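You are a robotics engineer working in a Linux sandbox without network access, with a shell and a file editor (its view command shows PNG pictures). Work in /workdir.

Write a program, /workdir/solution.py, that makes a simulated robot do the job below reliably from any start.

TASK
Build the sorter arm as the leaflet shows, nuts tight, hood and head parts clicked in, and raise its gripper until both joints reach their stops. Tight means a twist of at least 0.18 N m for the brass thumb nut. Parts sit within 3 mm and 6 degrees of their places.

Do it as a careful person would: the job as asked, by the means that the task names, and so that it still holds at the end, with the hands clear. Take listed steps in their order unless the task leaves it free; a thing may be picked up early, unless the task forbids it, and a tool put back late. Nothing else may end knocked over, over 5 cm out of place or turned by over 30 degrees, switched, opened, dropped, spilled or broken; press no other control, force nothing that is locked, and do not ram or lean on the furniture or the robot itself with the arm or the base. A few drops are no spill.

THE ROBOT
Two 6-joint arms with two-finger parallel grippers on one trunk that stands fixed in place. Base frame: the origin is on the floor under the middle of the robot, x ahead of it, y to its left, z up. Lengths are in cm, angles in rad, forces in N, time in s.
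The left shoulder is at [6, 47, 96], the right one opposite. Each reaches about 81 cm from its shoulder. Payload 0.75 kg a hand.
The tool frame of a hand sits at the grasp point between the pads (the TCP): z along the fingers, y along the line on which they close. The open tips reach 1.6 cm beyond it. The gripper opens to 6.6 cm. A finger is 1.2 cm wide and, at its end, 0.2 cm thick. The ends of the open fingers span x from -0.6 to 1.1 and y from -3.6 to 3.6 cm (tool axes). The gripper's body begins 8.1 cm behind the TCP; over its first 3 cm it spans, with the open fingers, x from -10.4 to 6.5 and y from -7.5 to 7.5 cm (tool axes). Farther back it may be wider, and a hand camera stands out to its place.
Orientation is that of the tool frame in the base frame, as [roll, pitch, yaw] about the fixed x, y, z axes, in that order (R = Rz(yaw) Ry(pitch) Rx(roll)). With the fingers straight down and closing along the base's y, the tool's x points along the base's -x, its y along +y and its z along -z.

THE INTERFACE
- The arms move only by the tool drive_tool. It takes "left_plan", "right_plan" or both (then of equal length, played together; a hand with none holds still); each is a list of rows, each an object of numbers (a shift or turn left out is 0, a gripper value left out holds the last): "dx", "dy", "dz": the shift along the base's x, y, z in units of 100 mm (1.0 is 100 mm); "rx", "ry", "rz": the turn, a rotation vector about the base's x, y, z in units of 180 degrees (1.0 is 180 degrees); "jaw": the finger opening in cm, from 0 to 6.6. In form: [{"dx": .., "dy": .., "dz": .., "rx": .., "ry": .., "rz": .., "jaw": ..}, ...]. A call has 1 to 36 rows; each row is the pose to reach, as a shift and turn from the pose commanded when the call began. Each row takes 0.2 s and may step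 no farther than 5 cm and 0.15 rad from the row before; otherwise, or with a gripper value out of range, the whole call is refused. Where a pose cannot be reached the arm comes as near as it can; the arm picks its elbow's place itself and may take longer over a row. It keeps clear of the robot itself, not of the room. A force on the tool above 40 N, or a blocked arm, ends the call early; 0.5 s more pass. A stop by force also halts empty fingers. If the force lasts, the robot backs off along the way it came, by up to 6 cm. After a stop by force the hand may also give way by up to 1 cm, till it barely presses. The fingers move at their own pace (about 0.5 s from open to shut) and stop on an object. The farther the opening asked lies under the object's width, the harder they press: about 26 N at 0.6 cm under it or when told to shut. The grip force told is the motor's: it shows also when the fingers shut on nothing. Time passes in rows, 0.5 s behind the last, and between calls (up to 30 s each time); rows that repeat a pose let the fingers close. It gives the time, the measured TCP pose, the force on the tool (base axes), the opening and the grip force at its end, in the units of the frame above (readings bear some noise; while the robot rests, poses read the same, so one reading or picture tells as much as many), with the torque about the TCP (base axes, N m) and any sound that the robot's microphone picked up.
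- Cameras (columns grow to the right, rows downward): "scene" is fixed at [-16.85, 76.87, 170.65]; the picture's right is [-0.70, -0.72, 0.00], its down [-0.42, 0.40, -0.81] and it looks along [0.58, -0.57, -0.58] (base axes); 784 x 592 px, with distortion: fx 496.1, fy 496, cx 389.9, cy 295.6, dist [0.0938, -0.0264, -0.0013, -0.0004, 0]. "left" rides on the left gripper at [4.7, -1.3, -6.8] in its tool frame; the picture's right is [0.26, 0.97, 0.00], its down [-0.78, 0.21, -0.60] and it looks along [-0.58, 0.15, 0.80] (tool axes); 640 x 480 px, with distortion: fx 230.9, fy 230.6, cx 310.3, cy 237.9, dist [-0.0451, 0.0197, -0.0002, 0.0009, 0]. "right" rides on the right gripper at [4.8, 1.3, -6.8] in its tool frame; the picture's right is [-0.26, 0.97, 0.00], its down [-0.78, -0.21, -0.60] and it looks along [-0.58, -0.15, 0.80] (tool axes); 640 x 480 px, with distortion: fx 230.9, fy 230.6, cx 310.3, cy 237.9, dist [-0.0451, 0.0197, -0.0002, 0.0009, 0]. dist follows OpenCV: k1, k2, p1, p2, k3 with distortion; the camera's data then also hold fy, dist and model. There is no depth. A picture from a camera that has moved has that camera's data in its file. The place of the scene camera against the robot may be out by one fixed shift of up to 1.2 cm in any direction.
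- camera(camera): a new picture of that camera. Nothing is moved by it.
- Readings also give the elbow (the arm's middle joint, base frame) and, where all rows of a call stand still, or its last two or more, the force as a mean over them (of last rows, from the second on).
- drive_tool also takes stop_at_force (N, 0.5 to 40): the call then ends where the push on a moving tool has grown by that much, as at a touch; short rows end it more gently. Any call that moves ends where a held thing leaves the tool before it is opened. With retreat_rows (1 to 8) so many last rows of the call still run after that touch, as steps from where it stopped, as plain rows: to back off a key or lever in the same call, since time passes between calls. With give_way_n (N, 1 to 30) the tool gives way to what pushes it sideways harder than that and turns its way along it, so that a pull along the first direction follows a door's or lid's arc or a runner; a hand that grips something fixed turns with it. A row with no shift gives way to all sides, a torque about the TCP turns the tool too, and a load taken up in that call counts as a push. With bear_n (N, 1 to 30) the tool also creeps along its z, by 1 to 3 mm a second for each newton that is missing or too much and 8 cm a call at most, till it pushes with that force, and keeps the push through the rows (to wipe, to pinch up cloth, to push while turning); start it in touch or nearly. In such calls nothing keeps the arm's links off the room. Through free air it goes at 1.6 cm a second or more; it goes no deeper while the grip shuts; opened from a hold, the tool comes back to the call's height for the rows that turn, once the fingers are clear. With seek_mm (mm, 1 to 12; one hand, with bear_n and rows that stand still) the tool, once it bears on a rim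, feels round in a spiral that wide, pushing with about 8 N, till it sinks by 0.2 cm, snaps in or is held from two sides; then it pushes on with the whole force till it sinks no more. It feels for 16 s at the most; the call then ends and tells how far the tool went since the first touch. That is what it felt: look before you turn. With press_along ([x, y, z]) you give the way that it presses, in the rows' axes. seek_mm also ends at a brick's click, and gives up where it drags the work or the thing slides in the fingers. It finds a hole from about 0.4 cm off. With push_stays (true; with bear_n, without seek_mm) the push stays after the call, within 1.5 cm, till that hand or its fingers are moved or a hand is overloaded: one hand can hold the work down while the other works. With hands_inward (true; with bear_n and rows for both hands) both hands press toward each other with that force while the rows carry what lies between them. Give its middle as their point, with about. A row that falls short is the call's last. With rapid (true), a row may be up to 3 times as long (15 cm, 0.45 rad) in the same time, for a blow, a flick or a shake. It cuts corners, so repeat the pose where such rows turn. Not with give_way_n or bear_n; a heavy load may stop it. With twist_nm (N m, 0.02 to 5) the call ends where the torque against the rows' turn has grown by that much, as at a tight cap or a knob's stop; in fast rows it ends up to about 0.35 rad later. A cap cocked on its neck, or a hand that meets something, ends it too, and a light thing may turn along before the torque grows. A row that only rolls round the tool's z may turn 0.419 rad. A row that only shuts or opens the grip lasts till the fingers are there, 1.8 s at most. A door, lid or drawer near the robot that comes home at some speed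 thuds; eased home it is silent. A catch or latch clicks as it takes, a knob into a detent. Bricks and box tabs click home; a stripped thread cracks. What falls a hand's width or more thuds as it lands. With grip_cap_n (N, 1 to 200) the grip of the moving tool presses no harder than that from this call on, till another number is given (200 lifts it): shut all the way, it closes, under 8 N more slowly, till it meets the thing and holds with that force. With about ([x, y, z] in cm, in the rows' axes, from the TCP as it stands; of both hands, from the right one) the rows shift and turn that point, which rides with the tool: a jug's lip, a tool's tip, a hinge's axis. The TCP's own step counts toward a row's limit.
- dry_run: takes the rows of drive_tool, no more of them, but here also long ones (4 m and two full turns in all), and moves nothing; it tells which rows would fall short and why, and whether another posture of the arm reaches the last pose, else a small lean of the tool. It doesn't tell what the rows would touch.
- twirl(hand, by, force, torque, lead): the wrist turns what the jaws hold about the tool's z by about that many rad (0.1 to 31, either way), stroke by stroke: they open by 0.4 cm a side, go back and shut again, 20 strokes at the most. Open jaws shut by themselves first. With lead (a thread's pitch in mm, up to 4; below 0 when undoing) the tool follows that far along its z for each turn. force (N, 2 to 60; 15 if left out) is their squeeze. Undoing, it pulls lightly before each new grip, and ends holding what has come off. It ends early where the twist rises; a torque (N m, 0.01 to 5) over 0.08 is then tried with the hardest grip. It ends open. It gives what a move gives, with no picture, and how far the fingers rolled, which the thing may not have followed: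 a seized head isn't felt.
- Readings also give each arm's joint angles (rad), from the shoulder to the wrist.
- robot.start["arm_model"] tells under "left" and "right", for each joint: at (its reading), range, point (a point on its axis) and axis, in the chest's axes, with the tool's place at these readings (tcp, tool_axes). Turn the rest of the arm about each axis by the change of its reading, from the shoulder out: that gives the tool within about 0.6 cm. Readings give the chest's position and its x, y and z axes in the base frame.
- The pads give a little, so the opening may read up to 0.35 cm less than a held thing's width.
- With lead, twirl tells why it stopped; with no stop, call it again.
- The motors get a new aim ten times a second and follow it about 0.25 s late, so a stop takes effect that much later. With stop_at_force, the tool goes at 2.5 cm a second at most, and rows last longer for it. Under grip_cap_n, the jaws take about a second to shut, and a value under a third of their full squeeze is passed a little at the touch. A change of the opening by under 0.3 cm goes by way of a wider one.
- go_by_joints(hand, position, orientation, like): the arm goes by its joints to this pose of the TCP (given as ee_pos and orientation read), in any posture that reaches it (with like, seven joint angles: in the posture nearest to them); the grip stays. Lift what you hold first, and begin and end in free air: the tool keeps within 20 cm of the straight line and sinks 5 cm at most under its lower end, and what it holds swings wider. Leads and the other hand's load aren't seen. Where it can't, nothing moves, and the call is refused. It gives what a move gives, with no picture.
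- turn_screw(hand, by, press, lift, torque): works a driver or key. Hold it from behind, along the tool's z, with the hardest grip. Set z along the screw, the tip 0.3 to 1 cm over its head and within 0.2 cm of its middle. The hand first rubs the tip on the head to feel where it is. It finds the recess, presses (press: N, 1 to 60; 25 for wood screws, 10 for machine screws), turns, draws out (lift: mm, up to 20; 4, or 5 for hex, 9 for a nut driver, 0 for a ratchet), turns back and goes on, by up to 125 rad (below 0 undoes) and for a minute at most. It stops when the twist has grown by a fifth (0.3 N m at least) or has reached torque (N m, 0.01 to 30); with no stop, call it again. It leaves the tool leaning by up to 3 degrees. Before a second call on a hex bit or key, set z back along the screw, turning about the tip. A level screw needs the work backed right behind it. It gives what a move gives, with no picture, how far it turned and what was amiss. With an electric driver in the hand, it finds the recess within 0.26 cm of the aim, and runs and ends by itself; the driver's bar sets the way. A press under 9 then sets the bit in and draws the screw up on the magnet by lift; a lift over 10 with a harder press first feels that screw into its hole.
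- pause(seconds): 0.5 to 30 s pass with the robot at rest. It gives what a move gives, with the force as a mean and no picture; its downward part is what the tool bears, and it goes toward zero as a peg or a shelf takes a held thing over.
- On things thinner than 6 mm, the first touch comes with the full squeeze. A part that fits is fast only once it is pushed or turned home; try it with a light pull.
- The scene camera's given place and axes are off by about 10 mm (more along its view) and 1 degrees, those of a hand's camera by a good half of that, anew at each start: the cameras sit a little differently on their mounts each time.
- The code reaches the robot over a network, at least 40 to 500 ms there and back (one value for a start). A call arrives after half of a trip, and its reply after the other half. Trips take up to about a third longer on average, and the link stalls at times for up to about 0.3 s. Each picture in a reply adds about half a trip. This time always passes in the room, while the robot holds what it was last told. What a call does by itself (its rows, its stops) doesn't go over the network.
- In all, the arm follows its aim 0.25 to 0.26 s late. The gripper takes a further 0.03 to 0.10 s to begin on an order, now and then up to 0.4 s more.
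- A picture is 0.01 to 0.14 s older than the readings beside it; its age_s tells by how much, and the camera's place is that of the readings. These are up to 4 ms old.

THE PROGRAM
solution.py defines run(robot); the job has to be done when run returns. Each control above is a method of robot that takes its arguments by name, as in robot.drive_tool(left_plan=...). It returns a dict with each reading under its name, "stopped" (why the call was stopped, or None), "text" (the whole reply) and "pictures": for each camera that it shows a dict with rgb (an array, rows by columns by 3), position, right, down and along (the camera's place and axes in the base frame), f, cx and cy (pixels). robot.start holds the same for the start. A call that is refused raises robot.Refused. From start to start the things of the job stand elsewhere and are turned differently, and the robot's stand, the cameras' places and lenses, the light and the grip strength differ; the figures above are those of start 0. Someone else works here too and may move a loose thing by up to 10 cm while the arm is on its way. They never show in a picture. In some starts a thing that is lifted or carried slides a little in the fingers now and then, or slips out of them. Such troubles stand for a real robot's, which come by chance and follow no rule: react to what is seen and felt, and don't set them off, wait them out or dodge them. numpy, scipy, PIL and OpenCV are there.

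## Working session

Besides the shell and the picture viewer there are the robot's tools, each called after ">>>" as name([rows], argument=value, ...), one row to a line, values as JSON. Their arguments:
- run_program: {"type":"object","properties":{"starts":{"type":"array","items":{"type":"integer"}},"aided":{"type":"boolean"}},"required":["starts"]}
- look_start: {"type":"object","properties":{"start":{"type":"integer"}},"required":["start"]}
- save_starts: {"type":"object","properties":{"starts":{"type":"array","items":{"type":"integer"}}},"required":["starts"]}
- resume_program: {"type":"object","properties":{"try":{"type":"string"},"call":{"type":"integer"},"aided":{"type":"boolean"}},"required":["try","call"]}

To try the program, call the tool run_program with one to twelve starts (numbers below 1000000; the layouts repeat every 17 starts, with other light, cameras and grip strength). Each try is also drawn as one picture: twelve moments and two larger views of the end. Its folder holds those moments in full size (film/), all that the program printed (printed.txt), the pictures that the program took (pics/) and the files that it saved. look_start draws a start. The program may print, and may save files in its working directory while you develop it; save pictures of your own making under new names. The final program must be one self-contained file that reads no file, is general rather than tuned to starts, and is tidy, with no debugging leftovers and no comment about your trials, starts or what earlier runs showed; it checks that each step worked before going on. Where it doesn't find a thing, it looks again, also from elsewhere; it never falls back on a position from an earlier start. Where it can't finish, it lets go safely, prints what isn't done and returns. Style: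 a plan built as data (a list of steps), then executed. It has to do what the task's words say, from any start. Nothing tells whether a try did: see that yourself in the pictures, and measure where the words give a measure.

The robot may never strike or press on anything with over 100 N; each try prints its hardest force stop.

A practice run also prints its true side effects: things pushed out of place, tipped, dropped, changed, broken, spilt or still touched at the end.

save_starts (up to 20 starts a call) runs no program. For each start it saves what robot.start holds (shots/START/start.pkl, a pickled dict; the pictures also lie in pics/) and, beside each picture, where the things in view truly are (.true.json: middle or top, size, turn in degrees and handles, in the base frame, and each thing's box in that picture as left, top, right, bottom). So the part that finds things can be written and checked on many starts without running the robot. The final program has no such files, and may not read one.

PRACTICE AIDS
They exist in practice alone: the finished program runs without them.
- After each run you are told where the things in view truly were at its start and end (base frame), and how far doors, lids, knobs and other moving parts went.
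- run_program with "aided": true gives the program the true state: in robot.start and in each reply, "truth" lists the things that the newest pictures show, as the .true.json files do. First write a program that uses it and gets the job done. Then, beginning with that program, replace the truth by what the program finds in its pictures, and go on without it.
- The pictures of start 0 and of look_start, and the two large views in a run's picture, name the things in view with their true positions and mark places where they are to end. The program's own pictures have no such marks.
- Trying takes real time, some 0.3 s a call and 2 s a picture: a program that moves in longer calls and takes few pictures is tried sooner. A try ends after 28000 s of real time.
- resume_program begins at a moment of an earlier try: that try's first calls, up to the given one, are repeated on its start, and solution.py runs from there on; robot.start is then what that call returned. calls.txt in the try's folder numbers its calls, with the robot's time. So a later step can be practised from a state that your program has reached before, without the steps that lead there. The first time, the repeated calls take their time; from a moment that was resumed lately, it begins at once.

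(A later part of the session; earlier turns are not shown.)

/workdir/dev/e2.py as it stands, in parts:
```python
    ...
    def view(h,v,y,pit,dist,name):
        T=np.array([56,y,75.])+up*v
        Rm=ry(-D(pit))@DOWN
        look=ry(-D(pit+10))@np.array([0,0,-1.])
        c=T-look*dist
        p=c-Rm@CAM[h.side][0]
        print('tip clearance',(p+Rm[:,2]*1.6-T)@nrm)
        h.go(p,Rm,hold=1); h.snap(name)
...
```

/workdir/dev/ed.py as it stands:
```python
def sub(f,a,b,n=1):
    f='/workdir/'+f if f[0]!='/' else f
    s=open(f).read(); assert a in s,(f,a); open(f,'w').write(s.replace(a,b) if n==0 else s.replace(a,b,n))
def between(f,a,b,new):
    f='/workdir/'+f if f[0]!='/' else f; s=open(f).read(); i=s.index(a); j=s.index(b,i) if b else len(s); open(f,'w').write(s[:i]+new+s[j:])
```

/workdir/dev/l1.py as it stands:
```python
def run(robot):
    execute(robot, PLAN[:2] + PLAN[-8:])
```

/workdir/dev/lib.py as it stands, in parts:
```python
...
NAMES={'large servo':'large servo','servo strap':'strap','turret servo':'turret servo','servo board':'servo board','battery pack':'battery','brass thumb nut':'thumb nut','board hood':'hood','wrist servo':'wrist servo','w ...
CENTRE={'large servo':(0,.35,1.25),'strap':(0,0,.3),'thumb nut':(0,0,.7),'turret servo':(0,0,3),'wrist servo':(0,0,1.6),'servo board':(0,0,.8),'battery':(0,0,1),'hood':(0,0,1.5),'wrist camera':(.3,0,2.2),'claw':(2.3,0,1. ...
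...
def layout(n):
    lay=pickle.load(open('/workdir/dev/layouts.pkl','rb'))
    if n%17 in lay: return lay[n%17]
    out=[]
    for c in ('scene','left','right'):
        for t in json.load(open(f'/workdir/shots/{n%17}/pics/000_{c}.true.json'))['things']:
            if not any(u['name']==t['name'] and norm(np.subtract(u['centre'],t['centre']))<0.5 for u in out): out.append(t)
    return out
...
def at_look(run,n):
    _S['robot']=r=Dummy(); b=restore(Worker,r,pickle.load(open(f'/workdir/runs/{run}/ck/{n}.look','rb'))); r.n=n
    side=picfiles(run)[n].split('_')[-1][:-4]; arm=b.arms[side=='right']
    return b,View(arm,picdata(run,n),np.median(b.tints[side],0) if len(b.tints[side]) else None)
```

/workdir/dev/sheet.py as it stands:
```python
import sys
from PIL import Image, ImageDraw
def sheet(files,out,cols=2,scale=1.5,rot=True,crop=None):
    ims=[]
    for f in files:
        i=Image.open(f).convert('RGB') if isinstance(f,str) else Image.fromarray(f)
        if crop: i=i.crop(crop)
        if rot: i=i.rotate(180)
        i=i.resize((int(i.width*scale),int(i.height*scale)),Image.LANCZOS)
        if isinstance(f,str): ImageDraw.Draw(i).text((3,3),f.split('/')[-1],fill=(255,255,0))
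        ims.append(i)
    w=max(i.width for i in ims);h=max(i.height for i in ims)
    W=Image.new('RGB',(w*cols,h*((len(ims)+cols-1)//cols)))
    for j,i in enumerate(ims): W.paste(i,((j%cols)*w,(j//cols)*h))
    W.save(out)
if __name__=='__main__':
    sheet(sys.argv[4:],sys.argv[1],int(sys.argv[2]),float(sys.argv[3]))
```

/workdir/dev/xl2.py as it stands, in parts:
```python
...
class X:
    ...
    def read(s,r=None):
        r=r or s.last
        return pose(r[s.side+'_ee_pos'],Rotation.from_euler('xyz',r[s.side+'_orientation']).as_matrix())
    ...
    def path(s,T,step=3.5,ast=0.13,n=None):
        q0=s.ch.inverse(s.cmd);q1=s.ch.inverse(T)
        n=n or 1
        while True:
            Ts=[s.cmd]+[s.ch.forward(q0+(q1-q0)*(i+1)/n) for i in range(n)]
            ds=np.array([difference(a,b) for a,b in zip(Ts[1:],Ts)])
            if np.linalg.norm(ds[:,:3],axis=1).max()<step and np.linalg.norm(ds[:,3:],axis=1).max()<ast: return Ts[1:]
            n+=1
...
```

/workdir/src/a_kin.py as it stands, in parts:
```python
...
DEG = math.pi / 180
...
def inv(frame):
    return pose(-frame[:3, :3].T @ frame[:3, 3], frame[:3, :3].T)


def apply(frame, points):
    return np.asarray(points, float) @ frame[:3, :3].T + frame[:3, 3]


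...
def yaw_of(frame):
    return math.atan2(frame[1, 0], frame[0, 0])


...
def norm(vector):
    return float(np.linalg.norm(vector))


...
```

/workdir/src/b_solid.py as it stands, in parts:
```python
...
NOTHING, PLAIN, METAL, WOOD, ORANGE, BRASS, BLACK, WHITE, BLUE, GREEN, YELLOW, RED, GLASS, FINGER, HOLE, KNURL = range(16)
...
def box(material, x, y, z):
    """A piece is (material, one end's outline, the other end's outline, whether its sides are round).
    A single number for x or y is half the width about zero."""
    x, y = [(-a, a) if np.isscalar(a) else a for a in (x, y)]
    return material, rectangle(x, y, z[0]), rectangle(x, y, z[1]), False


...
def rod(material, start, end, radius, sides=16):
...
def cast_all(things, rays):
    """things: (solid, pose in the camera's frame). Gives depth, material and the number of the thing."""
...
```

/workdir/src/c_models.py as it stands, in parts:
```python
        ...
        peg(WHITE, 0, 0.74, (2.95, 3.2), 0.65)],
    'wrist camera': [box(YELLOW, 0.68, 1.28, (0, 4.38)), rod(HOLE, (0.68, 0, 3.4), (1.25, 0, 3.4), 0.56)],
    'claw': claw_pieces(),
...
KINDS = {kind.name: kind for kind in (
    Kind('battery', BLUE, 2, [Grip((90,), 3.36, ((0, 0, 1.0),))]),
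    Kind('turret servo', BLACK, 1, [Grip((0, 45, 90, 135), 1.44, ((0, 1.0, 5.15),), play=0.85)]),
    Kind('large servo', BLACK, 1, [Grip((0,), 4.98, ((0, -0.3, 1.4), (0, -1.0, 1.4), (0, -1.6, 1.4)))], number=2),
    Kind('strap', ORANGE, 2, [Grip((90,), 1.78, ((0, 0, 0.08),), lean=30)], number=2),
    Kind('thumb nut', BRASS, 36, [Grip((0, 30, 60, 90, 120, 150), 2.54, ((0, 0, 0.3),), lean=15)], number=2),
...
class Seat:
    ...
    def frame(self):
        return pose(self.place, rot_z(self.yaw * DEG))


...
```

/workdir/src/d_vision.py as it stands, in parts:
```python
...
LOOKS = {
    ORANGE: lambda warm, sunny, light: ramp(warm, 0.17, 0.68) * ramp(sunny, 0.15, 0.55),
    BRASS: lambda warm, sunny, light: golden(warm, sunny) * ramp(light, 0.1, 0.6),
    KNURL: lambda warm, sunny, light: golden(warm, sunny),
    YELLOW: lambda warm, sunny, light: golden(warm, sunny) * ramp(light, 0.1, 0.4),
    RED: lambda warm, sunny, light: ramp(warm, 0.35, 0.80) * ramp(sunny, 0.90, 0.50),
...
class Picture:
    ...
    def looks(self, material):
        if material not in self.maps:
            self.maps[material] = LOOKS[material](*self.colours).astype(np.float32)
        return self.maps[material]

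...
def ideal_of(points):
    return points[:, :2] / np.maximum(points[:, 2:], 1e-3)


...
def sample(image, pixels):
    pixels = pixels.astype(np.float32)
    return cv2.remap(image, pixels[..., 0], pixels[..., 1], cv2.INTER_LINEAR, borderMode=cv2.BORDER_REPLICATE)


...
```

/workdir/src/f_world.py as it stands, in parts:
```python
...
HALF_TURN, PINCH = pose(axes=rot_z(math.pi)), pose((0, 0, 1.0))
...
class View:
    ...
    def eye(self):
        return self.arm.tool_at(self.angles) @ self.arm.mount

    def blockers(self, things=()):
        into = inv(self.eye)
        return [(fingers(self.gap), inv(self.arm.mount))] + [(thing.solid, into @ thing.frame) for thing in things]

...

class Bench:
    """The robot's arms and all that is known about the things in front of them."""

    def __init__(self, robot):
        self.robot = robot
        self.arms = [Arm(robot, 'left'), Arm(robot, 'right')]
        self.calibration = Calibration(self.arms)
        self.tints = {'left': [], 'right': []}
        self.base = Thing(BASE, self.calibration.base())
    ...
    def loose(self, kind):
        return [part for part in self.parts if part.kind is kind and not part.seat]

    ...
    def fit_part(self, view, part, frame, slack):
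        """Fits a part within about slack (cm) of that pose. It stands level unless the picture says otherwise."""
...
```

```bash
cd /workdir; grep -v "head pan" runs/023_start119/notes.txt | cut -c1-230 | head -150
```

```text
6 MARK 1 step
22 stock 13
22 MARK 2 step
22 wrist servo right 90/40 2.36 
28  turn 0.98 0.65 51.56 21.75
32  at 0.95 [0.4 -0.2 0.9|0.2 0.1 0.4]
32  turn 0.95 0.63 57.26 24.33
35  held 0.91 [0.4 -0.1 0.2|0.0 0.0 0.2] -0.13
35 MARK 2 held
37   see 0.74 0.88 [-4.9 -6.6 23.6|0.4 0.4 1.0] T[-5.0 -7.0 24.0|t1 1.0] F2
41   see 0.74 0.82 [1.0 1.9 15.0|0.3 0.0 -0.3] T[1.0 2.0 15.0|t1 0.0] F1
45   touch 0.78 0.79 [-0.5 0.2 1.5|0.2 -0.2 -0.2] T[-1.0 0.0 1.0|t1 0.0] F5
46    !  heard=snap
46   push 0.40 [-3.20 -0.70 6.10] [0.0 -0.0 -0.1|-0.2 -0.2 -0.4]
50  done 0.77 [0.4 0.1 0.0|0.1 0.1 -0.8] T[0.0 0.0 0.0|t0 0.0]
50 MARK 3 step
50 MARK 4 step
50 wrist camera right 180/30 2.78 
55  turn 1.00 0.82 40.77 27.57
58  at 0.97 [-0.2 0.9 0.1|0.3 -0.2 -0.2]
58  turn 0.97 0.72 47.35 25.18
61  held 0.96 [0.3 0.1 -1.1|-0.0 0.0 0.1] -0.08
61 MARK 4 held
63   see 0.74 0.96 [-1.7 -2.1 20.5|-0.8 5.3 0.1] T[0.9 -2.0 19.0|t1 0.0] F-1
63 TROUBLE wrist camera in its place the right arm does not reach
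63 MARK 4 trouble
64 MARK 4 held
66   see 0.77 0.94 [0.9 2.1 21.9|0.2 -0.3 0.1] T[1.9 1.5 21.2|t7 -0.0] F0
70   see 0.78 0.93 [1.0 1.2 15.0|0.4 0.0 -0.0] T[1.9 0.5 15.2|t7 -1.0] F-0
72   touch 0.73 0.89 [-0.7 0.2 6.8|-0.2 0.4 -0.7] T[0.9 0.5 6.2|t7 -1.0] F5
77   see 0.72 0.91 [0.7 -0.6 7.0|-0.6 -0.4 -0.5] T[1.1 -0.5 7.2|t7 -0.0] F2
79   touch 0.69 1.00 [-2.9 0.5 8.0|0.2 1.2 -0.2] T[-0.1 0.5 6.2|t8 -0.0] F9
84   see 0.72 0.95 [0.8 -0.5 9.5|-0.1 -0.6 0.1] T[2.1 -0.5 9.2|t10 -0.0] F0
87   touch 0.75 0.84 [-1.7 0.9 7.4|0.6 0.5 0.8] T[0.9 0.5 7.2|t9 -0.0] F0
90   see 0.77 0.94 [0.4 0.6 11.7|0.1 -0.1 -0.4] T[2.1 0.5 11.2|t9 -1.0] F1
93   touch 0.69 0.96 [-2.8 0.2 8.2|0.1 1.5 -0.3] T[0.9 0.5 6.2|t9 -1.0] F8
96   see 0.75 0.93 [1.3 -0.4 12.7|-0.0 -0.4 0.2] T[3.1 -0.5 12.2|t10 -0.0] F-2
99   touch 0.76 0.92 [-0.9 1.0 7.3|0.4 0.5 -0.1] T[1.9 0.5 6.2|t10 -1.0] F1
104   see 0.71 0.89 [1.1 0.2 7.4|-0.3 -0.1 -0.8] T[3.1 -0.1 7.2|t10 -1.0] F5
107   touch 0.74 0.94 [-1.0 0.6 7.0|0.3 0.5 0.1] T[1.9 0.5 6.2|t10 -1.0] F10
111   see 0.71 0.80 [-0.4 -0.1 11.9|0.0 0.2 0.1] T[2.1 -0.1 11.2|t10 -1.0] F1
114   touch 0.72 0.93 [-0.6 0.3 7.0|0.3 0.3 -0.1] T[1.9 -0.5 6.2|t10 -1.0] F6
115 TROUBLE wrist camera in its place the wrist camera does not go into its place
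115 MARK 4 trouble
116 MARK 4 held
118   see 0.78 0.93 [-0.3 0.0 27.1|0.5 0.2 -0.1] T[1.9 -0.5 26.2|t10 -1.0] F0
122   see 0.72 0.93 [-0.4 -0.7 10.8|0.0 -0.1 0.3] T[1.9 -0.5 10.2|t10 0.0] F1
124   touch 0.75 0.83 [-1.7 0.1 6.5|-0.1 0.3 -0.0] T[0.9 -0.5 6.2|t10 -1.0] F7
128   see 0.77 0.80 [-0.7 0.1 13.9|-0.0 0.1 -0.1] T[1.5 -0.5 13.2|t10 -1.0] F0
130   touch 0.74 0.92 [-0.7 0.1 7.0|0.0 0.2 0.1] T[1.9 -0.5 6.2|t10 -1.0] F5
133   see 0.75 0.91 [0.3 0.2 14.0|0.1 -0.1 0.1] T[2.1 -0.5 13.2|t10 -1.0] F0
135   touch 0.74 0.93 [-0.7 0.2 6.8|-0.0 0.3 -0.1] T[1.9 -0.5 6.2|t10 -1.0] F5
140   see 0.75 0.85 [-0.3 1.3 18.7|0.3 0.3 -0.2] T[2.1 0.9 18.2|t10 -1.0] F1
143   touch 0.75 0.89 [-1.2 0.6 7.2|0.2 0.9 -0.1] T[1.9 0.5 6.2|t10 -1.0] F9
148   see 0.69 0.80 [0.0 -0.8 9.6|-0.2 -0.3 0.6] T[2.1 -1.1 9.2|t11 0.0] F0
150   touch 0.73 0.91 [-0.7 0.0 7.2|-0.2 0.5 -0.4] T[1.9 -0.5 6.2|t11 -1.0] F4
155   see 0.73 0.92 [0.3 0.0 9.0|-0.1 -0.1 -0.4] T[2.7 -0.5 8.2|t12 -1.0] F0
158   touch 0.73 0.94 [-0.5 1.5 8.1|0.5 0.3 0.2] T[2.9 1.5 7.2|t11 0.0] F1
161   see 0.70 0.76 [-0.7 -0.3 11.6|0.0 0.1 0.3] T[1.7 -0.5 11.2|t11 0.0] F-0
164   touch 0.74 0.91 [-0.7 0.8 7.6|0.4 0.5 0.3] T[1.9 0.5 7.2|t11 0.0] F2
165 TROUBLE wrist camera in its place the wrist camera does not go into its place
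165 MARK 4 trouble
171 wrist camera right -0/-30 3.69 
175  turn 0.85 0.99 54.87 56.33
178  at 0.84 [-0.7 -0.2 -1.0|-0.2 0.1 0.0]
178  turn 0.84 0.98 57.06 58.74
181  held 0.80 [0.0 0.0 0.1|-0.0 0.0 -0.6] -0.04
181 MARK 4 held
183   see 0.72 0.86 [0.7 -0.9 23.1|-0.3 -0.1 0.0] T[-0.1 -1.0 23.0|t0 1.0] F1
186   see 0.78 0.80 [0.0 -0.0 13.8|0.1 -0.1 -0.1] T[-0.1 0.0 14.0|t0 1.0] F0
188   touch 0.78 0.84 [-1.3 -1.1 6.1|-0.2 0.8 0.3] T[-1.1 -1.0 6.0|t1 1.0] F6
193   see 0.80 0.81 [-0.6 -0.8 12.0|-0.1 0.2 0.0] T[-0.5 -1.0 12.0|t0 1.0] F-0
195    !  heard=snap
196   touch 0.75 0.75 [-0.5 -0.1 0.6|-0.3 0.5 -0.4] T[-0.1 0.0 0.0|t0 1.0] F5
200  done 0.95 [1.2 -0.2 -0.6|-0.2 -3.1 0.5] T[-0.1 0.0 1.0|t0 1.0]
200 MARK 5 step
200 MARK 6 step
200 claw right 180/30 1.65 
204  turn 0.85 0.46 64.98 8.09
206  at 0.89 [0.9 -0.1 -0.9|0.2 -0.0 -0.1]
206  turn 0.89 0.45 81.31 7.79
209  held 0.99 [-0.6 0.2 0.3|-0.0 0.0 0.0] 0.01
209 MARK 6 held
211   see 0.66 1.01 [0.4 -1.2 22.1|-0.1 -0.1 0.0] T[-1.3 -1.0 20.0|t1 0.0] F-0
215   see 0.64 0.93 [-0.5 -0.3 13.6|0.1 0.1 0.3] T[-2.3 0.0 11.0|t0 0.0] F0
217   touch 0.63 0.90 [0.3 0.8 8.7|0.2 0.6 -0.2] T[-1.3 1.0 6.0|t0 0.0] F8
222   see 0.67 1.00 [0.0 0.6 14.3|0.0 0.1 0.1] T[-1.3 0.8 11.0|t1 0.0] F1
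224    !  heard=snap
225   touch 0.65 0.71 [0.1 0.1 2.8|-0.1 0.2 0.2] T[-1.3 0.0 0.0|t0 0.0] F9
229  done 0.79 [0.9 -0.6 0.7|0.0 -0.0 0.3] T[-1.3 0.0 0.0|t0 0.0]
229 MARK 7 step
229 MARK 8 step
229 lift right [-0.26 0.96 -0.09] -1.00
232  head 0.73 135.58 [0.00 0.00] [3.78 -17.56 7.66] sort [51.5, 11.1, 81.4] fore -0.0
234  head 0.67 156.45 [0.00 0.00] [3.77 -17.59 7.62] sort [51.5, 11.1, 81.4] fore -0.0 uppe -0.0
234 MARK 8 side
236  under [-1.70 -1.60 1.20] [-0.8 -1.4 -0.6|-0.1 0.2 -0.3] sort [51.5, 11.1, 81.4] fore -0.0
239  over 0.30 [-3.60 -6.60 -1.70] [0.8 4.4 -1.9|-0.7 -0.1 -0.2] sort [51.5, 11.1, 81.4] fore 24.5 uppe 30.0
241  over 0.60 [-4.60 -8.60 -2.10] [0.6 5.8 -0.5|-0.9 -0.1 -0.2] sort [51.5, 11.1, 81.4] fore 25.0 uppe 30.0
243  over 0.90 [-5.70 -10.90 -2.60] [0.2 6.3 -0.4|-1.4 -0.2 -0.3] sort [51.5, 11.1, 81.4] fore 25.0 uppe 30.0
245  over 1.20 [-7.30 -12.20 -4.20] [-0.6 8.7 -0.3|-1.9 -0.3 -0.4] sort [51.5, 11.1, 81.4] fore 25.0 uppe 30.0
247  over 1.50 [-6.80 -13.20 -5.00] [-1.0 10.3 -0.4|-2.3 -0.4 -0.2] sort [51.5, 11.0, 81.4] fore 25.0 uppe 30.0
249  over 1.80 [-7.50 -15.00 -5.80] [-1.0 13.5 -0.2|-2.7 -0.2 -0.3] sort [51.6, 11.0, 81.4] fore 25.0 uppe 30.0
251  over 2.10 [-6.60 -16.10 -7.50] [-0.5 14.7 1.4|-2.9 -0.4 -0.4] sort [51.7, 11.0, 81.5] fore 25.0 uppe 30.0
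253  over 2.40 [-4.70 -11.90 -4.20] [-0.2 15.9 3.2|-3.0 -0.7 -0.5] sort [51.8, 11.0, 81.6] fore 25.0 uppe 30.0
255  over 2.70 [-7.40 -16.40 -6.30] [0.3 17.1 5.8|-2.8 -0.7 -0.3] sort [51.9, 11.1, 81.7] fore 25.0 uppe 30.0
257  over 3.00 [-7.40 -15.50 -7.90] [1.0 18.5 8.4|-2.9 -0.8 -0.5] sort [51.9, 11.1, 81.8] fore 25.0 uppe 30.0
259  over 3.30 [-6.50 -16.30 -7.10] [1.3 19.7 10.6|-2.9 -0.9 -0.6] sort [52.0, 11.1, 81.9] fore 25.0 uppe 30.0
262  head 0.40 80.63 [30.00 25.00] [0.71 0.93 -0.04] sort [52.6, 10.8, 81.4] fore 25.0 uppe 30.0
262 TROUBLE arm raised to its stops the head is not seen at the top
262 MARK 8 trouble
267 lift left [0.00 1.00 -0.09] -1.00
269  head 0.46 102.34 [30.00 25.00] [0.08 0.10 0.01] sort [52.6, 10.8, 81.4] fore 25.0 uppe 30.0
271  head 0.54 144.10 [30.00 25.00] [0.03 0.00 -0.11] sort [52.6, 10.8, 81.4] fore 25.0 uppe 30.0
271 MARK 8 side
274  under [-2.20 4.50 0.60] [1.0 1.0 -0.3|0.2 0.0 0.1] sort [52.6, 10.8, 81.4] fore 25.0 uppe 30.0
277  over 0.30 [4.60 -6.10 -1.70] [0.1 -1.7 -0.0|-0.3 0.0 -0.1] sort [52.6, 10.8, 81.4] fore 25.0 uppe 30.0
279  over 0.60 [4.50 -8.10 -1.90] [-0.3 -2.1 0.3|-0.7 -0.0 -0.1] sort [52.6, 10.8, 81.4] fore 25.0 uppe 30.0
281  over 0.90 [6.60 -9.50 -3.70] [-1.6 -3.9 0.2|-1.0 0.3 -0.0] sort [52.6, 10.8, 81.4] fore 25.0 uppe 30.0
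283  over 1.20 [6.20 -12.00 -3.00] [-2.1 -4.7 0.2|-1.3 0.4 -0.1] sort [52.6, 10.8, 81.4] fore 25.0 uppe 30.0
285  over 1.50 [7.40 -12.30 -4.90] [-2.9 -6.2 0.6|-1.6 0.4 -0.1] sort [52.5, 10.8, 81.4] fore 25.0 uppe 30.0
287  over 1.80 [7.30 -12.80 -5.30] [-3.6 -7.5 0.4|-1.9 0.4 -0.1] sort [52.5, 10.8, 81.4] fore 25.0 uppe 30.0
289  over 2.10 [7.90 -13.70 -5.20] [-3.6 -9.5 0.5|-2.3 0.6 -0.2] sort [52.5, 10.8, 81.4] fore 25.0 uppe 30.0
291  over 2.40 [6.90 -14.50 -5.50] [-4.0 -11.1 0.9|-2.4 0.7 -0.2] sort [52.4, 10.8, 81.4] fore 25.0 uppe 30.0
293  over 2.70 [8.00 -16.10 -5.30] [-4.8 -12.9 1.1|-2.8 0.8 -0.2] sort [52.4, 10.8, 81.4] fore 25.0 uppe 30.0
295  over 3.00 [7.20 -16.20 -5.40] [-5.2 -13.8 1.4|-2.9 0.8 -0.2] sort [52.4, 10.8, 81.4] fore 25.0 uppe 30.0
297  over 3.30 [7.30 -16.80 -6.50] [-6.7 -15.2 1.5|-3.2 1.1 -0.3] sort [52.4, 10.8, 81.4] fore 25.0 uppe 30.0
299  over 3.60 [6.20 -18.00 -5.60] [-7.7 -16.0 1.4|-3.3 1.3 -0.3] sort [52.4, 10.8, 81.4] fore 25.0 uppe 30.0
302  head 0.54 117.33 [30.00 25.00] [0.09 -0.01 -0.10] sort [52.4, 10.8, 81.4] fore 25.0 uppe 30.0
302 MARK 9 step
303 MARK 10 step
303 FINISHED
```

```bash
cd /workdir/dev; python - <<'E'
from lib import *
for t in layout(2):
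    print({k:v for k,v in t.items() if k not in ('box',)})
E
cat lens.py
```

```text
{'name': 'sorter arm base', 'centre': [43.3, -3.5, 81.4], 'size': [36.5, 18.0, 12.8], 'yaw': -90.0, 'tilt': 0, 'foot_top_z': [75.0, 87.8]}
{'name': 'large servo', 'centre': [43.3, 35.5, 76.6], 'size': [6.6, 5.2, 2.5], 'yaw': 2.0, 'tilt': 0, 'foot_top_z': [75.4, 77.9]}
{'name': 'servo strap', 'centre': [49.1, 34.5, 76.5], 'size': [12.4, 1.8, 0.6], 'yaw': -90.0, 'tilt': 0, 'foot_top_z': [76.2, 76.8]}
{'name': 'large servo', 'centre': [40.9, 25.5, 76.6], 'size': [6.6, 5.2, 2.5], 'yaw': 90.0, 'tilt': 0, 'foot_top_z': [75.4, 77.9]}
{'name': 'servo strap', 'centre': [54.1, 34.5, 76.5], 'size': [12.4, 1.8, 0.6], 'yaw': -90.0, 'tilt': 0, 'foot_top_z': [76.2, 76.8]}
{'name': 'turret servo', 'centre': [51.7, -60.4, 78.0], 'size': [2.2, 5.4, 6.0], 'yaw': -117.0, 'tilt': 0, 'foot_top_z': [75.0, 81.0]}
{'name': 'servo board', 'centre': [52.0, -31.3, 77.0], 'size': [6.0, 3.6, 1.6], 'yaw': -90.0, 'tilt': 0, 'foot_top_z': [76.2, 77.8]}
{'name': 'battery pack', 'centre': [44.7, -34.4, 76.4], 'size': [7.0, 3.4, 2.0], 'yaw': 123.0, 'tilt': 0, 'foot_top_z': [75.4, 77.4]}
{'name': 'brass thumb nut', 'centre': [33.4, 31.8, 75.7], 'size': [2.6, 2.6, 1.4], 'yaw': 96.0, 'tilt': 0, 'foot_top_z': [75.0, 76.4]}
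{'name': 'brass thumb nut', 'centre': [34.6, 40.5, 75.7], 'size': [2.6, 2.6, 1.4], 'yaw': 136.0, 'tilt': 0, 'foot_top_z': [75.0, 76.4]}
{'name': 'board hood', 'centre': [52.3, -40.5, 76.9], 'size': [7.2, 4.8, 3.0], 'yaw': -90.0, 'tilt': 0, 'foot_top_z': [75.4, 78.4]}
{'name': 'wrist servo', 'centre': [41.7, -56.8, 76.6], 'size': [1.5, 3.6, 3.2], 'yaw': -42.0, 'tilt': 0, 'foot_top_z': [75.0, 78.2]}
{'name': 'wrist camera', 'centre': [55.0, -48.8, 77.6], 'size': [1.9, 2.6, 4.4], 'yaw': 149.0, 'tilt': 0, 'foot_top_z': [75.4, 79.8]}
{'name': 'claw gripper', 'centre': [48.5, -48.5, 76.5], 'size': [7.1, 4.2, 2.2], 'yaw': -178.0, 'tilt': 0, 'foot_top_z': [75.4, 77.6]}
{'name': 'forearm', 'centre': [44.3, -11.3, 87.8], 'moves': 'turns', 'axis': [-1.0, 0.0, 0.0], 'pivot': [44.3, -4.7, 94.2], 'now': -0.0, 'shut_open': [0.0, 25.0]}
{'name': 'upper arm', 'centre': [44.3, 0.7, 89.7], 'moves': 'turns', 'axis': [-1.0, 0.0, 0.0], 'pivot': [44.3, 5.3, 85.8], 'now': -0.0, 'shut_open': [0.0, 30.0]}
{'name': 'grey servo tray', 'centre': [46.5, 30.5, 75.6], 'size': [26.0, 21.0, 1.2], 'yaw': -90.0, 'tilt': 0, 'foot_top_z': [75.0, 76.2]}
{'name': 'cream head tray', 'centre': [46.5, -39.5, 75.6], 'size': [26.0, 21.0, 1.2], 'yaw': -90.0, 'tilt': 0, 'foot_top_z': [75.0, 76.2]}
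from lib import *
k=KINDS['wrist camera']; V=[]; ims=[]
for run in sorted(glob.glob('/workdir/runs/02[23]_*')):
    run=os.path.basename(run); lines=open(f'/workdir/runs/{run}/notes.txt').read().split('\n'); on=False; c=0
    for l in lines:
        w=l.split()
        if len(w)>2 and w[1] not in ('turn','at','!'): on=w[1:3]==['wrist','camera']
        if on and len(w)>1 and w[1]=='turn' and c<2:
            n=int(w[0]); b,v=at_look(run,n); p=b.loose(k)[0]; t=_truth('wrist camera',p.frame[:3,3]) if False else [t for t in b.robot.seen if t['name']=='wrist camera'][-1]
            f=p.frame if abs((yaw_of(p.frame)/DEG-t['yaw']+180)%360-180)<90 else p.frame@HALF_TURN
            fit,f=b.fit_part(v,p,f,0.3); c+=1
            facing=apply(inv(f),v.eye[:3,3])[0]>0.7
            V.append(dict(pic=v.picture,frame=inv(v.eye)@f,others=v.blockers(),facing=facing,name=f'{run[-3:]}:{n}'))
def make(p): return [box(YELLOW,p['x'],p['y'],(0,p['h'])),rod(HOLE,(p['x'],p['ly'],p['lz']),(p['e'],p['ly'],p['lz']),p['r'],24)]
par=dict(x=.68,y=1.28,h=4.38,ly=0,lz=3.4,e=1.25,r=.62)
par=bundle(make,par,['x','h','ly','lz','e','r'],V,iters=8,reaches=[8,8,6,5,4,3,2,2],verbose=False)
S=Solid(make(par))
for v in V[:24]:
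    f=Fit(v['pic'],S,v['frame'],v['frame'],[.05]*3+[.01]*3,v['others'],reaches=(2,))
    ims.append(label(overlay(v['pic'],[fitdots(f)],crop='auto',size=200,pad=10),f"{v['name']} {f.merit:.2f}"))
sheet(ims,'/workdir/v/a.png',8,1,False)
```

```bash
cd /workdir/dev; python - <<'E'
from ed import *
sub('src/c_models.py',"[box(YELLOW, 0.68, 1.28, (0, 4.38)), rod(HOLE, (0.68, 0, 3.4), (1.25, 0, 3.4), 0.56)]","[box(YELLOW, 0.67, 1.27, (0, 4.44)), rod(HOLE, (0.67, 0, 3.58), (1.19, 0, 3.58), 0.58)]")
sub('src/f_world.py','''class Bench:''','''def colour_lead(view, solid, frames, blockers):
    """How much better (-1 to 1) the first of two poses explains the colours where the two would look different."""
    frames = [inv(view.eye) @ frame for frame in frames]
    corners = view.picture.pixels(ideal_of(np.concatenate([apply(frame, solid.corners) for frame in frames])))
    low, high = np.clip([corners.min(0), corners.max(0)], 0, view.picture.size - 1)
    pixels = np.stack(np.meshgrid(*np.linspace(low, high, 60).T), -1).reshape(-1, 2)
    rays = view.picture.rays(pixels)
    materials = [np.where(which == 0, material, NOTHING) for _, material, which in (cast_all([(solid, frame), *blockers], rays) for frame in frames)]
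    differ = materials[0] != materials[1]
    matches = np.full((2, len(pixels)), 0.5)
    for colour in LOOKS.keys() & set(solid.materials):
        look = np.minimum(sample(view.picture.looks(colour), pixels[None])[0], 1)
        matches = np.where(np.equal(materials, colour), look, matches)
    return float((matches[0] - matches[1])[differ].sum() / (np.count_nonzero(differ) + 40))


class Bench:''')
E
cat > tn.py <<'E'
from lib import *
from multiprocessing import Pool
def one(run):
    out=[]; kind=None
    for l in open(f'/workdir/runs/{run}/notes.txt').read().split('\n'):
        w=l.split()
        for k in KINDS:
            if len(w)>2 and ' '.join(w[1:]).startswith(k+' ') and ('left' in w or 'right' in w): kind=k
        if len(w)>1 and w[1]=='turn':
            n=int(w[0])
            try: b,v=at_look(run,n)
            except Exception as e: continue
            p=min(b.loose(KINDS[kind]),key=lambda p:norm(p.frame[:3,3]-v.eye[:3,3]))
            T=[t for t in b.robot.seen if NAMES.get(t['name'])==kind]
            t=min(T[::-1],key=lambda t:round(norm(t['centre']-apply(p.frame,CENTRE[kind])),0))
            f=p.frame if abs((yaw_of(p.frame)/DEG-t['yaw']+180)%360-180)<90 else p.frame@HALF_TURN
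            fit,f=b.fit_part(v,p,f,0.3); o,g=b.fit_part(v,p,f@HALF_TURN,0.3)
            out.append((kind,run[-3:],n,round(fit.merit,2),round(o.merit,2),round(fit.evidence-o.evidence),round(colour_lead(v,p.solid,[f,g],v.blockers()),2)))
    return out
runs=[os.path.basename(r) for r in sorted(glob.glob('/workdir/runs/02[23]_*'))]
R=sum(Pool(8).map(one,runs),[])
for k in KINDS:
    r=[x for x in R if x[0]==k]
    if r: print(k,len(r),'edge',np.percentile([x[5] for x in r],[0,10,50]),'area',np.percentile([x[6] for x in r],[0,10,50]),[x[1:] for x in r if x[5]<8 or x[6]<0.1])
E
nproc; time python tn.py
```

```text
2
turret servo 34 edge [ 2.  14.3 22. ] area [-0.14  0.15  0.54] [('101', 53, np.float64(0.61), np.float64(0.43), 22, -0.1), ('103', 54, np.float64(0.71), np.float64(0.69), 2, -0.14), ('107', 58, np.float64(0.58), np.float64(0.56), 4, -0.01)]
large servo 28 edge [ 61.   81.1 104. ] area [-0.05  0.2   0.35] [('107', 276, np.float64(0.64), np.float64(0.38), 61, -0.02), ('107', 279, np.float64(0.64), np.float64(0.4), 66, -0.05)]
servo board 18 edge [20.  21.  38.5] area [0.38 0.47 0.62] []
wrist servo 24 edge [27.  29.  34.5] area [0.51 0.61 0.76] []
wrist camera 27 edge [ 3.  10.6 18. ] area [0.3  0.32 0.69] [('119', 175, np.float64(0.87), np.float64(0.98), 3, 0.71), ('134', 95, np.float64(0.96), np.float64(0.65), 7, 0.57)]
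claw 22 edge [56.  71.1 90. ] area [0.   0.   0.02] [('101', 583, np.float64(0.86), np.float64(0.42), 88, 0.02), ('101', 586, np.float64(0.91), np.float64(0.42), 114, 0.02), ('102', 768, np.float64(0.86), np.float64(0.39), 73, -0.0), ('102', 771, np.float64(0.79), np.float64(0.39), 74, -0.0), ('104', 676, np.float64(0.84), np.float64(0.5), 71, 0.02), ('104', 680, np.float64(0.76), np.float64(0.4), 80, 0.01), ('106', 849, np.float64(0.89), np.float64(0.49), 92, 0.01), ('106', 852, np.float64(0.94), np.float64(0.51), 118, 0.01), ('119', 204, np.float64(0.85), np.float64(0.46), 56, 0.0), ('119', 206, np.float64(0.89), np.float64(0.45), 74, -0.0), ('121', 68, np.float64(0.93), np.float64(0.55), 99, 0.02), ('121', 71, np.float64(0.86), np.float64(0.42), 121, 0.02), ('124', 81, np.float64(0.94), np.float64(0.42), 120, 0.02), ('124', 89, np.float64(0.87), np.float64(0.37), 137, 0.01), ('125', 88, np.float64(0.88), np.float64(0.36), 72, 0.02), ('125', 91, np.float64(0.92), np.float64(0.36), 84, 0.03), ('134', 124, np.float64(1.0), np.float64(0.36), 94, -0.0), ('134', 127, np.float64(0.91), np.float64(0.29), 109, -0.0), ('134', 146, np.float64(0.94), np.float64(0.78), 70, 0.02), ('134', 149, np.float64(0.91), np.float64(0.7), 85, 0.02), ('135', 68, np.float64(0.91), np.float64(0.42), 111, 0.02), ('135', 71, np.float64(0.95), np.float64(0.42), 139, 0.02)]
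real	1m9.542s
user	2m7.137s
sys	0m0.743s
```

```bash
cd /workdir/dev; cat show.py; python show.py 330 022_101:53 022_103:54 022_107:58 022_107:276 022_101:53:r 022_103:54:r 022_107:58:r 022_107:276:r; grep -h turn ../runs/022_start10[137]/notes.txt | head -40
```

```text
from lib import *
# usage: show.py [size] run:n[:tag] ...   (n negative: from the end)
args=sys.argv[1:]; size=int(args.pop(0)) if args[0].isdigit() else 400; ims=[]; run=None
for a in args:
    p=a.split(':')
    if '_' in p[0]: run=p.pop(0).replace('_','_start'); F=read_fits(run)
    n=int(p[0]); mode=p[1] if len(p)>1 else ''
    if n<0: n=sorted({f['n'] for f in F})[n]
    fs=[f for f in F if f['n']==n]; d=picdata(run,n); pic=Picture(d)
    items=[(f['points'],np.where((f['agree']>0.2)[:,None],(0,255,0),np.where((f['telling']>0)[:,None],(255,0,255),(0,200,255)))) for f in fs[::-1]]
    if mode=='full' or not items: im=overlay(pic,items,crop=(0,0,640,480),size=size,raw=d['rgb'])
    else:
        if 'r' in mode: items=[(items[0][0],items[0][1])]; 
        im=overlay(pic,items,crop='auto',size=size,raw=np.clip(255*(d['rgb']/255.)**0.75,0,255),pad=60 if 'w' in mode else 25)
        if 'r' in mode:
            px=pic.pixels(ideal_of(items[0][0])); pad=60 if 'w' in mode else 25; lo=px.min(0)-pad;hi=px.max(0)+pad;m=(lo+hi)/2;h=(hi-lo).max()/2
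            im=overlay(pic,[],crop=(*(m-h),*(m+h)),size=size,raw=np.clip(255*(d['rgb']/255.)**0.75,0,255))
    ims.append(label(im,f"{run[-2:]}:{n} "+' '.join(f"{f['merit']:.2f}" for f in fs)))
sheet(ims,'/workdir/v/a.png',max(1,min(len(ims),1600//size)),1,False)
27  turn 0.69 0.61 57.41 41.41
31  turn 0.73 0.64 66.26 47.49
50  turn 0.66 0.36 33.10 -5.08
53  turn 0.59 0.43 25.65 3.29
115  turn 0.95 0.50 127.60 22.08
117  turn 0.85 0.46 123.69 14.99
139  turn 0.80 0.43 94.85 5.82
142  turn 0.66 0.40 70.74 -1.03
479  turn 0.75 0.59 60.40 32.08
481  turn 0.82 0.56 74.59 28.59
536  turn 0.88 0.69 74.65 44.65
539  turn 0.96 0.75 99.00 60.39
557  turn 0.91 0.85 45.34 48.80
562  turn 0.85 0.92 49.82 47.46
564  turn 0.83 0.91 56.32 53.88
583  turn 0.86 0.42 89.09 1.14
586  turn 0.91 0.42 114.53 1.52
27  turn 0.70 0.33 35.54 -10.29
31  turn 0.73 0.36 44.25 -6.62
50  turn 0.67 0.60 51.48 34.56
54  turn 0.70 0.69 56.47 53.86
119  turn 0.91 0.48 105.91 16.15
123  turn 0.88 0.45 113.28 11.03
152  turn 0.84 0.46 104.60 12.69
155  turn 0.84 0.47 117.24 17.28
27  turn 0.73 0.28 21.04 -8.13
29  turn 0.76 0.21 25.16 -14.45
54  turn 0.74 0.57 51.44 26.17
58  turn 0.57 0.53 26.70 19.84
225  turn 0.61 0.51 35.72 19.86
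229  turn 0.59 0.53 32.88 22.80
276  turn 0.64 0.38 55.50 -5.31
279  turn 0.64 0.40 62.89 -2.83
306  turn 0.95 0.50 133.39 24.36
309  turn 0.87 0.45 130.09 13.64
1245  turn 0.78 0.61 98.15 52.78
1248  turn 0.77 0.57 100.44 47.33
1270  turn 0.90 0.77 96.23 70.48
1273  turn 0.88 0.72 102.52 67.18
1337  turn 0.88 0.51 58.28 12.58
```

View /workdir/v/a.png

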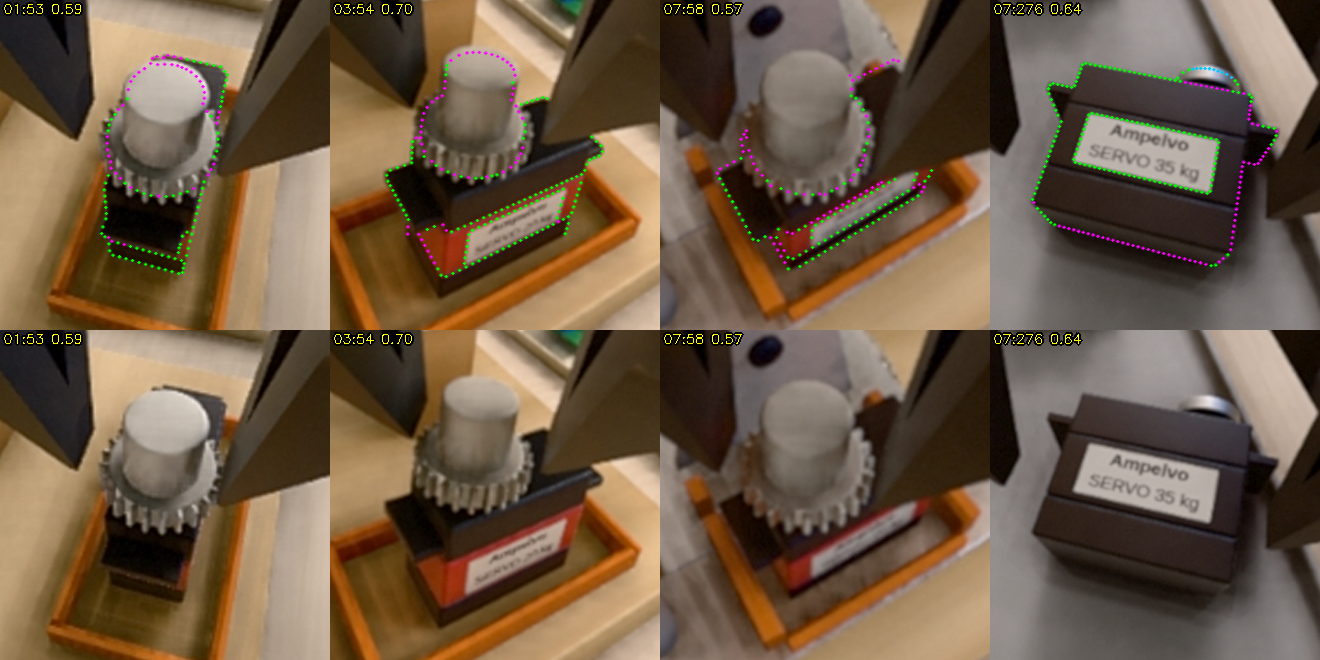

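```bash
cd /workdir; for r in 121 124 125 134 135; do echo == $r; grep -v "head pan" runs/023_start$r/notes.txt | sed -n '/ lift /,$p' | cut -c1-170 | sed 's/sort //; s/fore //; s/uppe //' | head -22; done
```

```text
== 121
89 lift right [-0.96 0.26 -0.09] 1.00
91  head 0.70 137.64 [0.00 0.00] [3.76 -17.58 7.56] [43.3, -3.5, 81.4] -0.0
93  head 0.76 185.64 [0.00 0.00] [3.74 -17.57 7.63] [43.3, -3.5, 81.4] -0.0
93 MARK 8 side
95  under [-2.20 -1.20 0.90] [0.4 -0.5 -0.6|0.2 0.1 -0.1] [43.3, -3.5, 81.4] -0.0 -0.0
98  over 0.30 [-3.30 -4.60 -2.70] [0.9 0.9 -2.5|-0.4 -0.4 -0.1] [43.3, -3.5, 81.4] 24.0 30.0
100  over 0.60 [-4.00 -4.10 -3.40] [1.2 2.0 -0.9|-0.5 -0.5 -0.2] [43.3, -3.5, 81.4] 24.6 30.0
102  over 0.90 [-4.20 -6.30 -3.10] [1.5 2.8 0.2|-0.7 -0.7 -0.1] [43.3, -3.5, 81.4] 24.9 30.0
104  over 1.20 [-5.70 -7.40 -3.50] [1.3 3.2 0.5|-1.1 -1.0 -0.0] [43.3, -3.5, 81.4] 25.0 30.0
106  over 1.50 [-6.10 -8.70 -4.90] [0.6 4.4 0.3|-1.5 -1.5 -0.0] [43.3, -3.5, 81.4] 25.0 30.0
108  over 1.80 [-7.00 -11.20 -7.20] [0.5 5.6 0.5|-1.8 -1.6 -0.1] [43.3, -3.5, 81.4] 25.0 30.0
110  over 2.10 [-6.90 -11.30 -8.40] [0.5 7.5 0.5|-1.7 -2.0 -0.1] [43.4, -3.5, 81.4] 25.0 30.0
112  over 2.40 [-6.50 -11.80 -8.70] [0.4 8.9 1.4|-1.9 -2.1 -0.2] [43.5, -3.5, 81.5] 25.0 30.0
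114  over 2.70 [-6.90 -11.00 -9.10] [1.1 11.1 3.2|-2.1 -2.1 -0.3] [43.6, -3.5, 81.5] 25.0 30.0
116  over 3.00 [-6.00 -11.60 -9.00] [1.7 10.7 6.7|-2.0 -2.2 -0.3] [43.6, -3.4, 81.7] 25.0 30.0
118  over 3.30 [-6.60 -12.10 -7.50] [2.2 12.0 9.5|-1.9 -2.2 -0.4] [43.7, -3.4, 81.8] 25.0 30.0
121  head 0.72 133.87 [30.00 25.00] [0.22 0.26 -0.21] [43.8, -3.5, 81.4] 25.0 30.0
121 MARK 9 step
122 MARK 10 step
122 FINISHED
== 124
112 lift right [-0.50 0.86 -0.09] -1.00
115  head 0.74 157.45 [0.00 0.00] [3.81 -17.57 7.66] [51.5, 1.0, 81.4] -0.0
117  head 0.70 187.66 [0.00 0.00] [3.84 -17.64 7.55] [51.5, 1.0, 81.4] -0.0
117 MARK 8 side
119  under [-3.20 -1.40 1.10] [-0.5 -0.1 -1.9|-0.2 -0.1 0.0] [51.5, 1.0, 81.4] -0.0
122  over 0.30 [-3.20 -5.90 -2.50] [1.0 3.0 -4.0|-1.0 -0.0 0.1] [51.5, 1.0, 81.4] 23.5 30.0
124  over 0.60 [-3.40 -5.70 -2.30] [1.7 4.3 -1.6|-0.9 -0.1 -0.1] [51.5, 1.0, 81.4] 24.4 30.0
126  over 0.90 [-3.50 -6.30 -1.40] [1.4 5.7 -0.1|-1.2 -0.3 -0.3] [51.5, 1.0, 81.4] 24.8 30.0
128  over 1.20 [-3.60 -7.20 -2.20] [1.3 6.0 0.2|-1.4 -0.3 -0.3] [51.5, 1.0, 81.4] 24.9 30.0
130  over 1.50 [-6.50 -9.80 -4.10] [1.3 6.6 0.4|-1.9 -0.6 -0.3] [51.5, 1.0, 81.4] 25.0 30.0
133  head 0.66 143.15 [30.00 25.00] [0.08 0.02 -0.12] [51.5, 1.0, 81.4] 25.0 30.0
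133 MARK 9 step
134 MARK 10 step
134 FINISHED
== 125
159 lift right [-0.50 0.86 -0.09] -1.00
162  head 0.75 142.16 [0.00 0.00] [3.80 -17.58 7.64] [41.5, 11.1, 81.4] 0.0
164  head 0.79 184.15 [0.00 0.00] [3.82 -17.60 7.63] [41.5, 11.1, 81.4] 0.0
164 MARK 8 side
166  under [-1.10 -2.50 1.30] [-1.2 0.3 -0.4|-0.1 -0.2 0.2] [41.5, 11.1, 81.4] 0.0 -0.0
169  over 0.30 [-3.00 -7.10 -2.10] [-1.1 1.9 -2.0|-0.8 -0.0 0.1] [41.5, 11.1, 81.4] 23.8 30.0
171  over 0.60 [-3.50 -7.10 -1.90] [-0.0 2.1 -0.2|-0.8 -0.1 0.0] [41.5, 11.1, 81.4] 24.6 30.0
173  over 0.90 [-4.60 -10.70 -2.70] [-0.2 2.9 1.2|-1.0 -0.4 0.0] [41.5, 11.1, 81.4] 25.0 30.0
175  over 1.20 [-7.30 -13.50 -3.00] [-1.1 4.3 1.4|-1.5 -0.8 -0.1] [41.5, 11.1, 81.4] 25.0 30.0
177  over 1.50 [-6.00 -14.60 -4.40] [-1.3 7.3 1.2|-2.1 -0.9 -0.2] [41.6, 11.0, 81.4] 25.0 30.0
179  over 1.80 [-6.00 -15.70 -5.20] [-1.4 10.0 1.4|-2.4 -0.9 -0.4] [41.8, 11.0, 81.4] 25.0 30.0
181  over 2.10 [-6.70 -15.90 -5.60] [-0.7 11.1 4.2|-2.5 -1.1 -0.5] [41.8, 11.0, 81.6] 25.0 30.0
183  over 2.40 [-4.20 -16.30 -6.00] [-0.4 11.9 6.5|-2.3 -1.3 -0.3] [41.9, 11.1, 81.6] 25.0 30.0
185  over 2.70 [-5.80 -15.40 -5.40] [-0.2 12.8 8.4|-2.5 -1.4 -0.3] [41.9, 11.1, 81.7] 25.0 30.0
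187  over 3.00 [-6.70 -14.90 -6.00] [0.2 13.5 11.1|-2.5 -1.4 -0.4] [42.0, 11.2, 81.8] 25.0 30.0
190  head 0.45 91.39 [30.00 25.00] [0.68 1.10 -0.11] [42.4, 10.9, 81.4] 25.0 30.0
190 TROUBLE arm raised to its stops the head is not seen at the top
190 MARK 8 trouble
195 lift right [-0.86 0.50 -0.09] -1.00
198  head 0.72 106.76 [30.00 25.00] [0.23 0.21 -0.16] [42.4, 10.9, 81.4] 25.0 30.0
200  head 0.80 147.25 [30.00 25.00] [0.12 0.09 -0.08] [42.4, 10.9, 81.4] 25.0 30.0
200 MARK 8 side
== 134
163 lift left [-0.96 -0.26 -0.09] -1.00
165  head 0.58 103.25 [0.00 0.00] [3.78 -17.63 7.54] [35.4, 5.2, 81.4] -0.0
166    !  // left hand out of reach, approached as far as the arm can: row 11 (row 11: the arm would meet the robot's body; short by 0.5 cm and 0.0 rad)
167 TROUBLE arm raised to its stops the left arm fell short
167 MARK 8 trouble
168 lift left [-0.96 -0.26 -0.09] -1.00
170  head 0.60 107.05 [0.00 0.00] [3.78 -17.59 7.56] [35.4, 5.2, 81.4] -0.0
171    !  // left hand out of reach, approached as far as the arm can: row 10 (row 10: the arm would meet the robot's body; short by 1.3 cm and 0.0 rad)
172 TROUBLE arm raised to its stops the left arm fell short
172 MARK 8 trouble
173 lift left [-0.96 -0.26 -0.09] -1.00
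175  head 0.62 107.81 [0.00 0.00] [3.77 -17.58 7.60] [35.4, 5.2, 81.4] -0.0
176    !  // left hand out of reach, approached as far as the arm can: row 10 (row 10: the arm would meet the robot's body; short by 1.7 cm and 0.0 rad)
177 TROUBLE arm raised to its stops the left arm fell short
177 MARK 8 trouble
178 lift left [-0.96 -0.26 -0.09] -1.00
180  head 0.64 116.00 [0.00 0.63] [3.87 -17.56 7.61] [35.4, 5.2, 81.4] -0.0
181    !  // left hand out of reach, approached as far as the arm can: row 11 (row 11: the arm would meet the robot's body; short by 0.5 cm and 0.0 rad)
182 TROUBLE arm raised to its stops the left arm fell short
182 MARK 8 trouble
183 lift left [-0.96 -0.26 -0.09] -1.00
185  head 0.65 117.56 [0.00 0.63] [3.80 -17.47 7.59] [35.4, 5.2, 81.4] -0.0
== 135
90 lift right [-0.96 -0.26 -0.09] 1.00
92  head 0.68 86.46 [0.00 0.63] [4.05 -17.52 7.60] [36.5, 6.1, 81.4]
94  head 0.74 122.07 [0.00 1.25] [3.99 -17.46 7.55] [36.5, 6.1, 81.4] -0.0
94 MARK 8 side
96  under [-2.00 -1.10 2.00] [-0.9 0.6 -0.6|0.2 0.1 0.2] [36.5, 6.1, 81.4] -0.0
99  over 0.30 [-5.10 -7.10 -3.40] [0.9 3.7 -0.3|-0.7 -0.5 -0.1] [36.5, 6.1, 81.4] 24.7 30.0
101  over 0.60 [-7.70 -9.40 -4.90] [0.7 4.3 0.3|-0.9 -0.9 -0.1] [36.5, 6.1, 81.4] 25.0 30.0
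103  over 0.90 [-8.60 -12.40 -6.80] [0.2 4.9 0.6|-1.1 -1.3 0.1] [36.5, 6.1, 81.4] 25.0 30.0
106  head 0.72 92.57 [30.00 25.00] [0.13 0.26 -0.09] [36.5, 6.1, 81.4] 25.0 30.0
106 MARK 9 step
107 MARK 10 step
107 FINISHED
```

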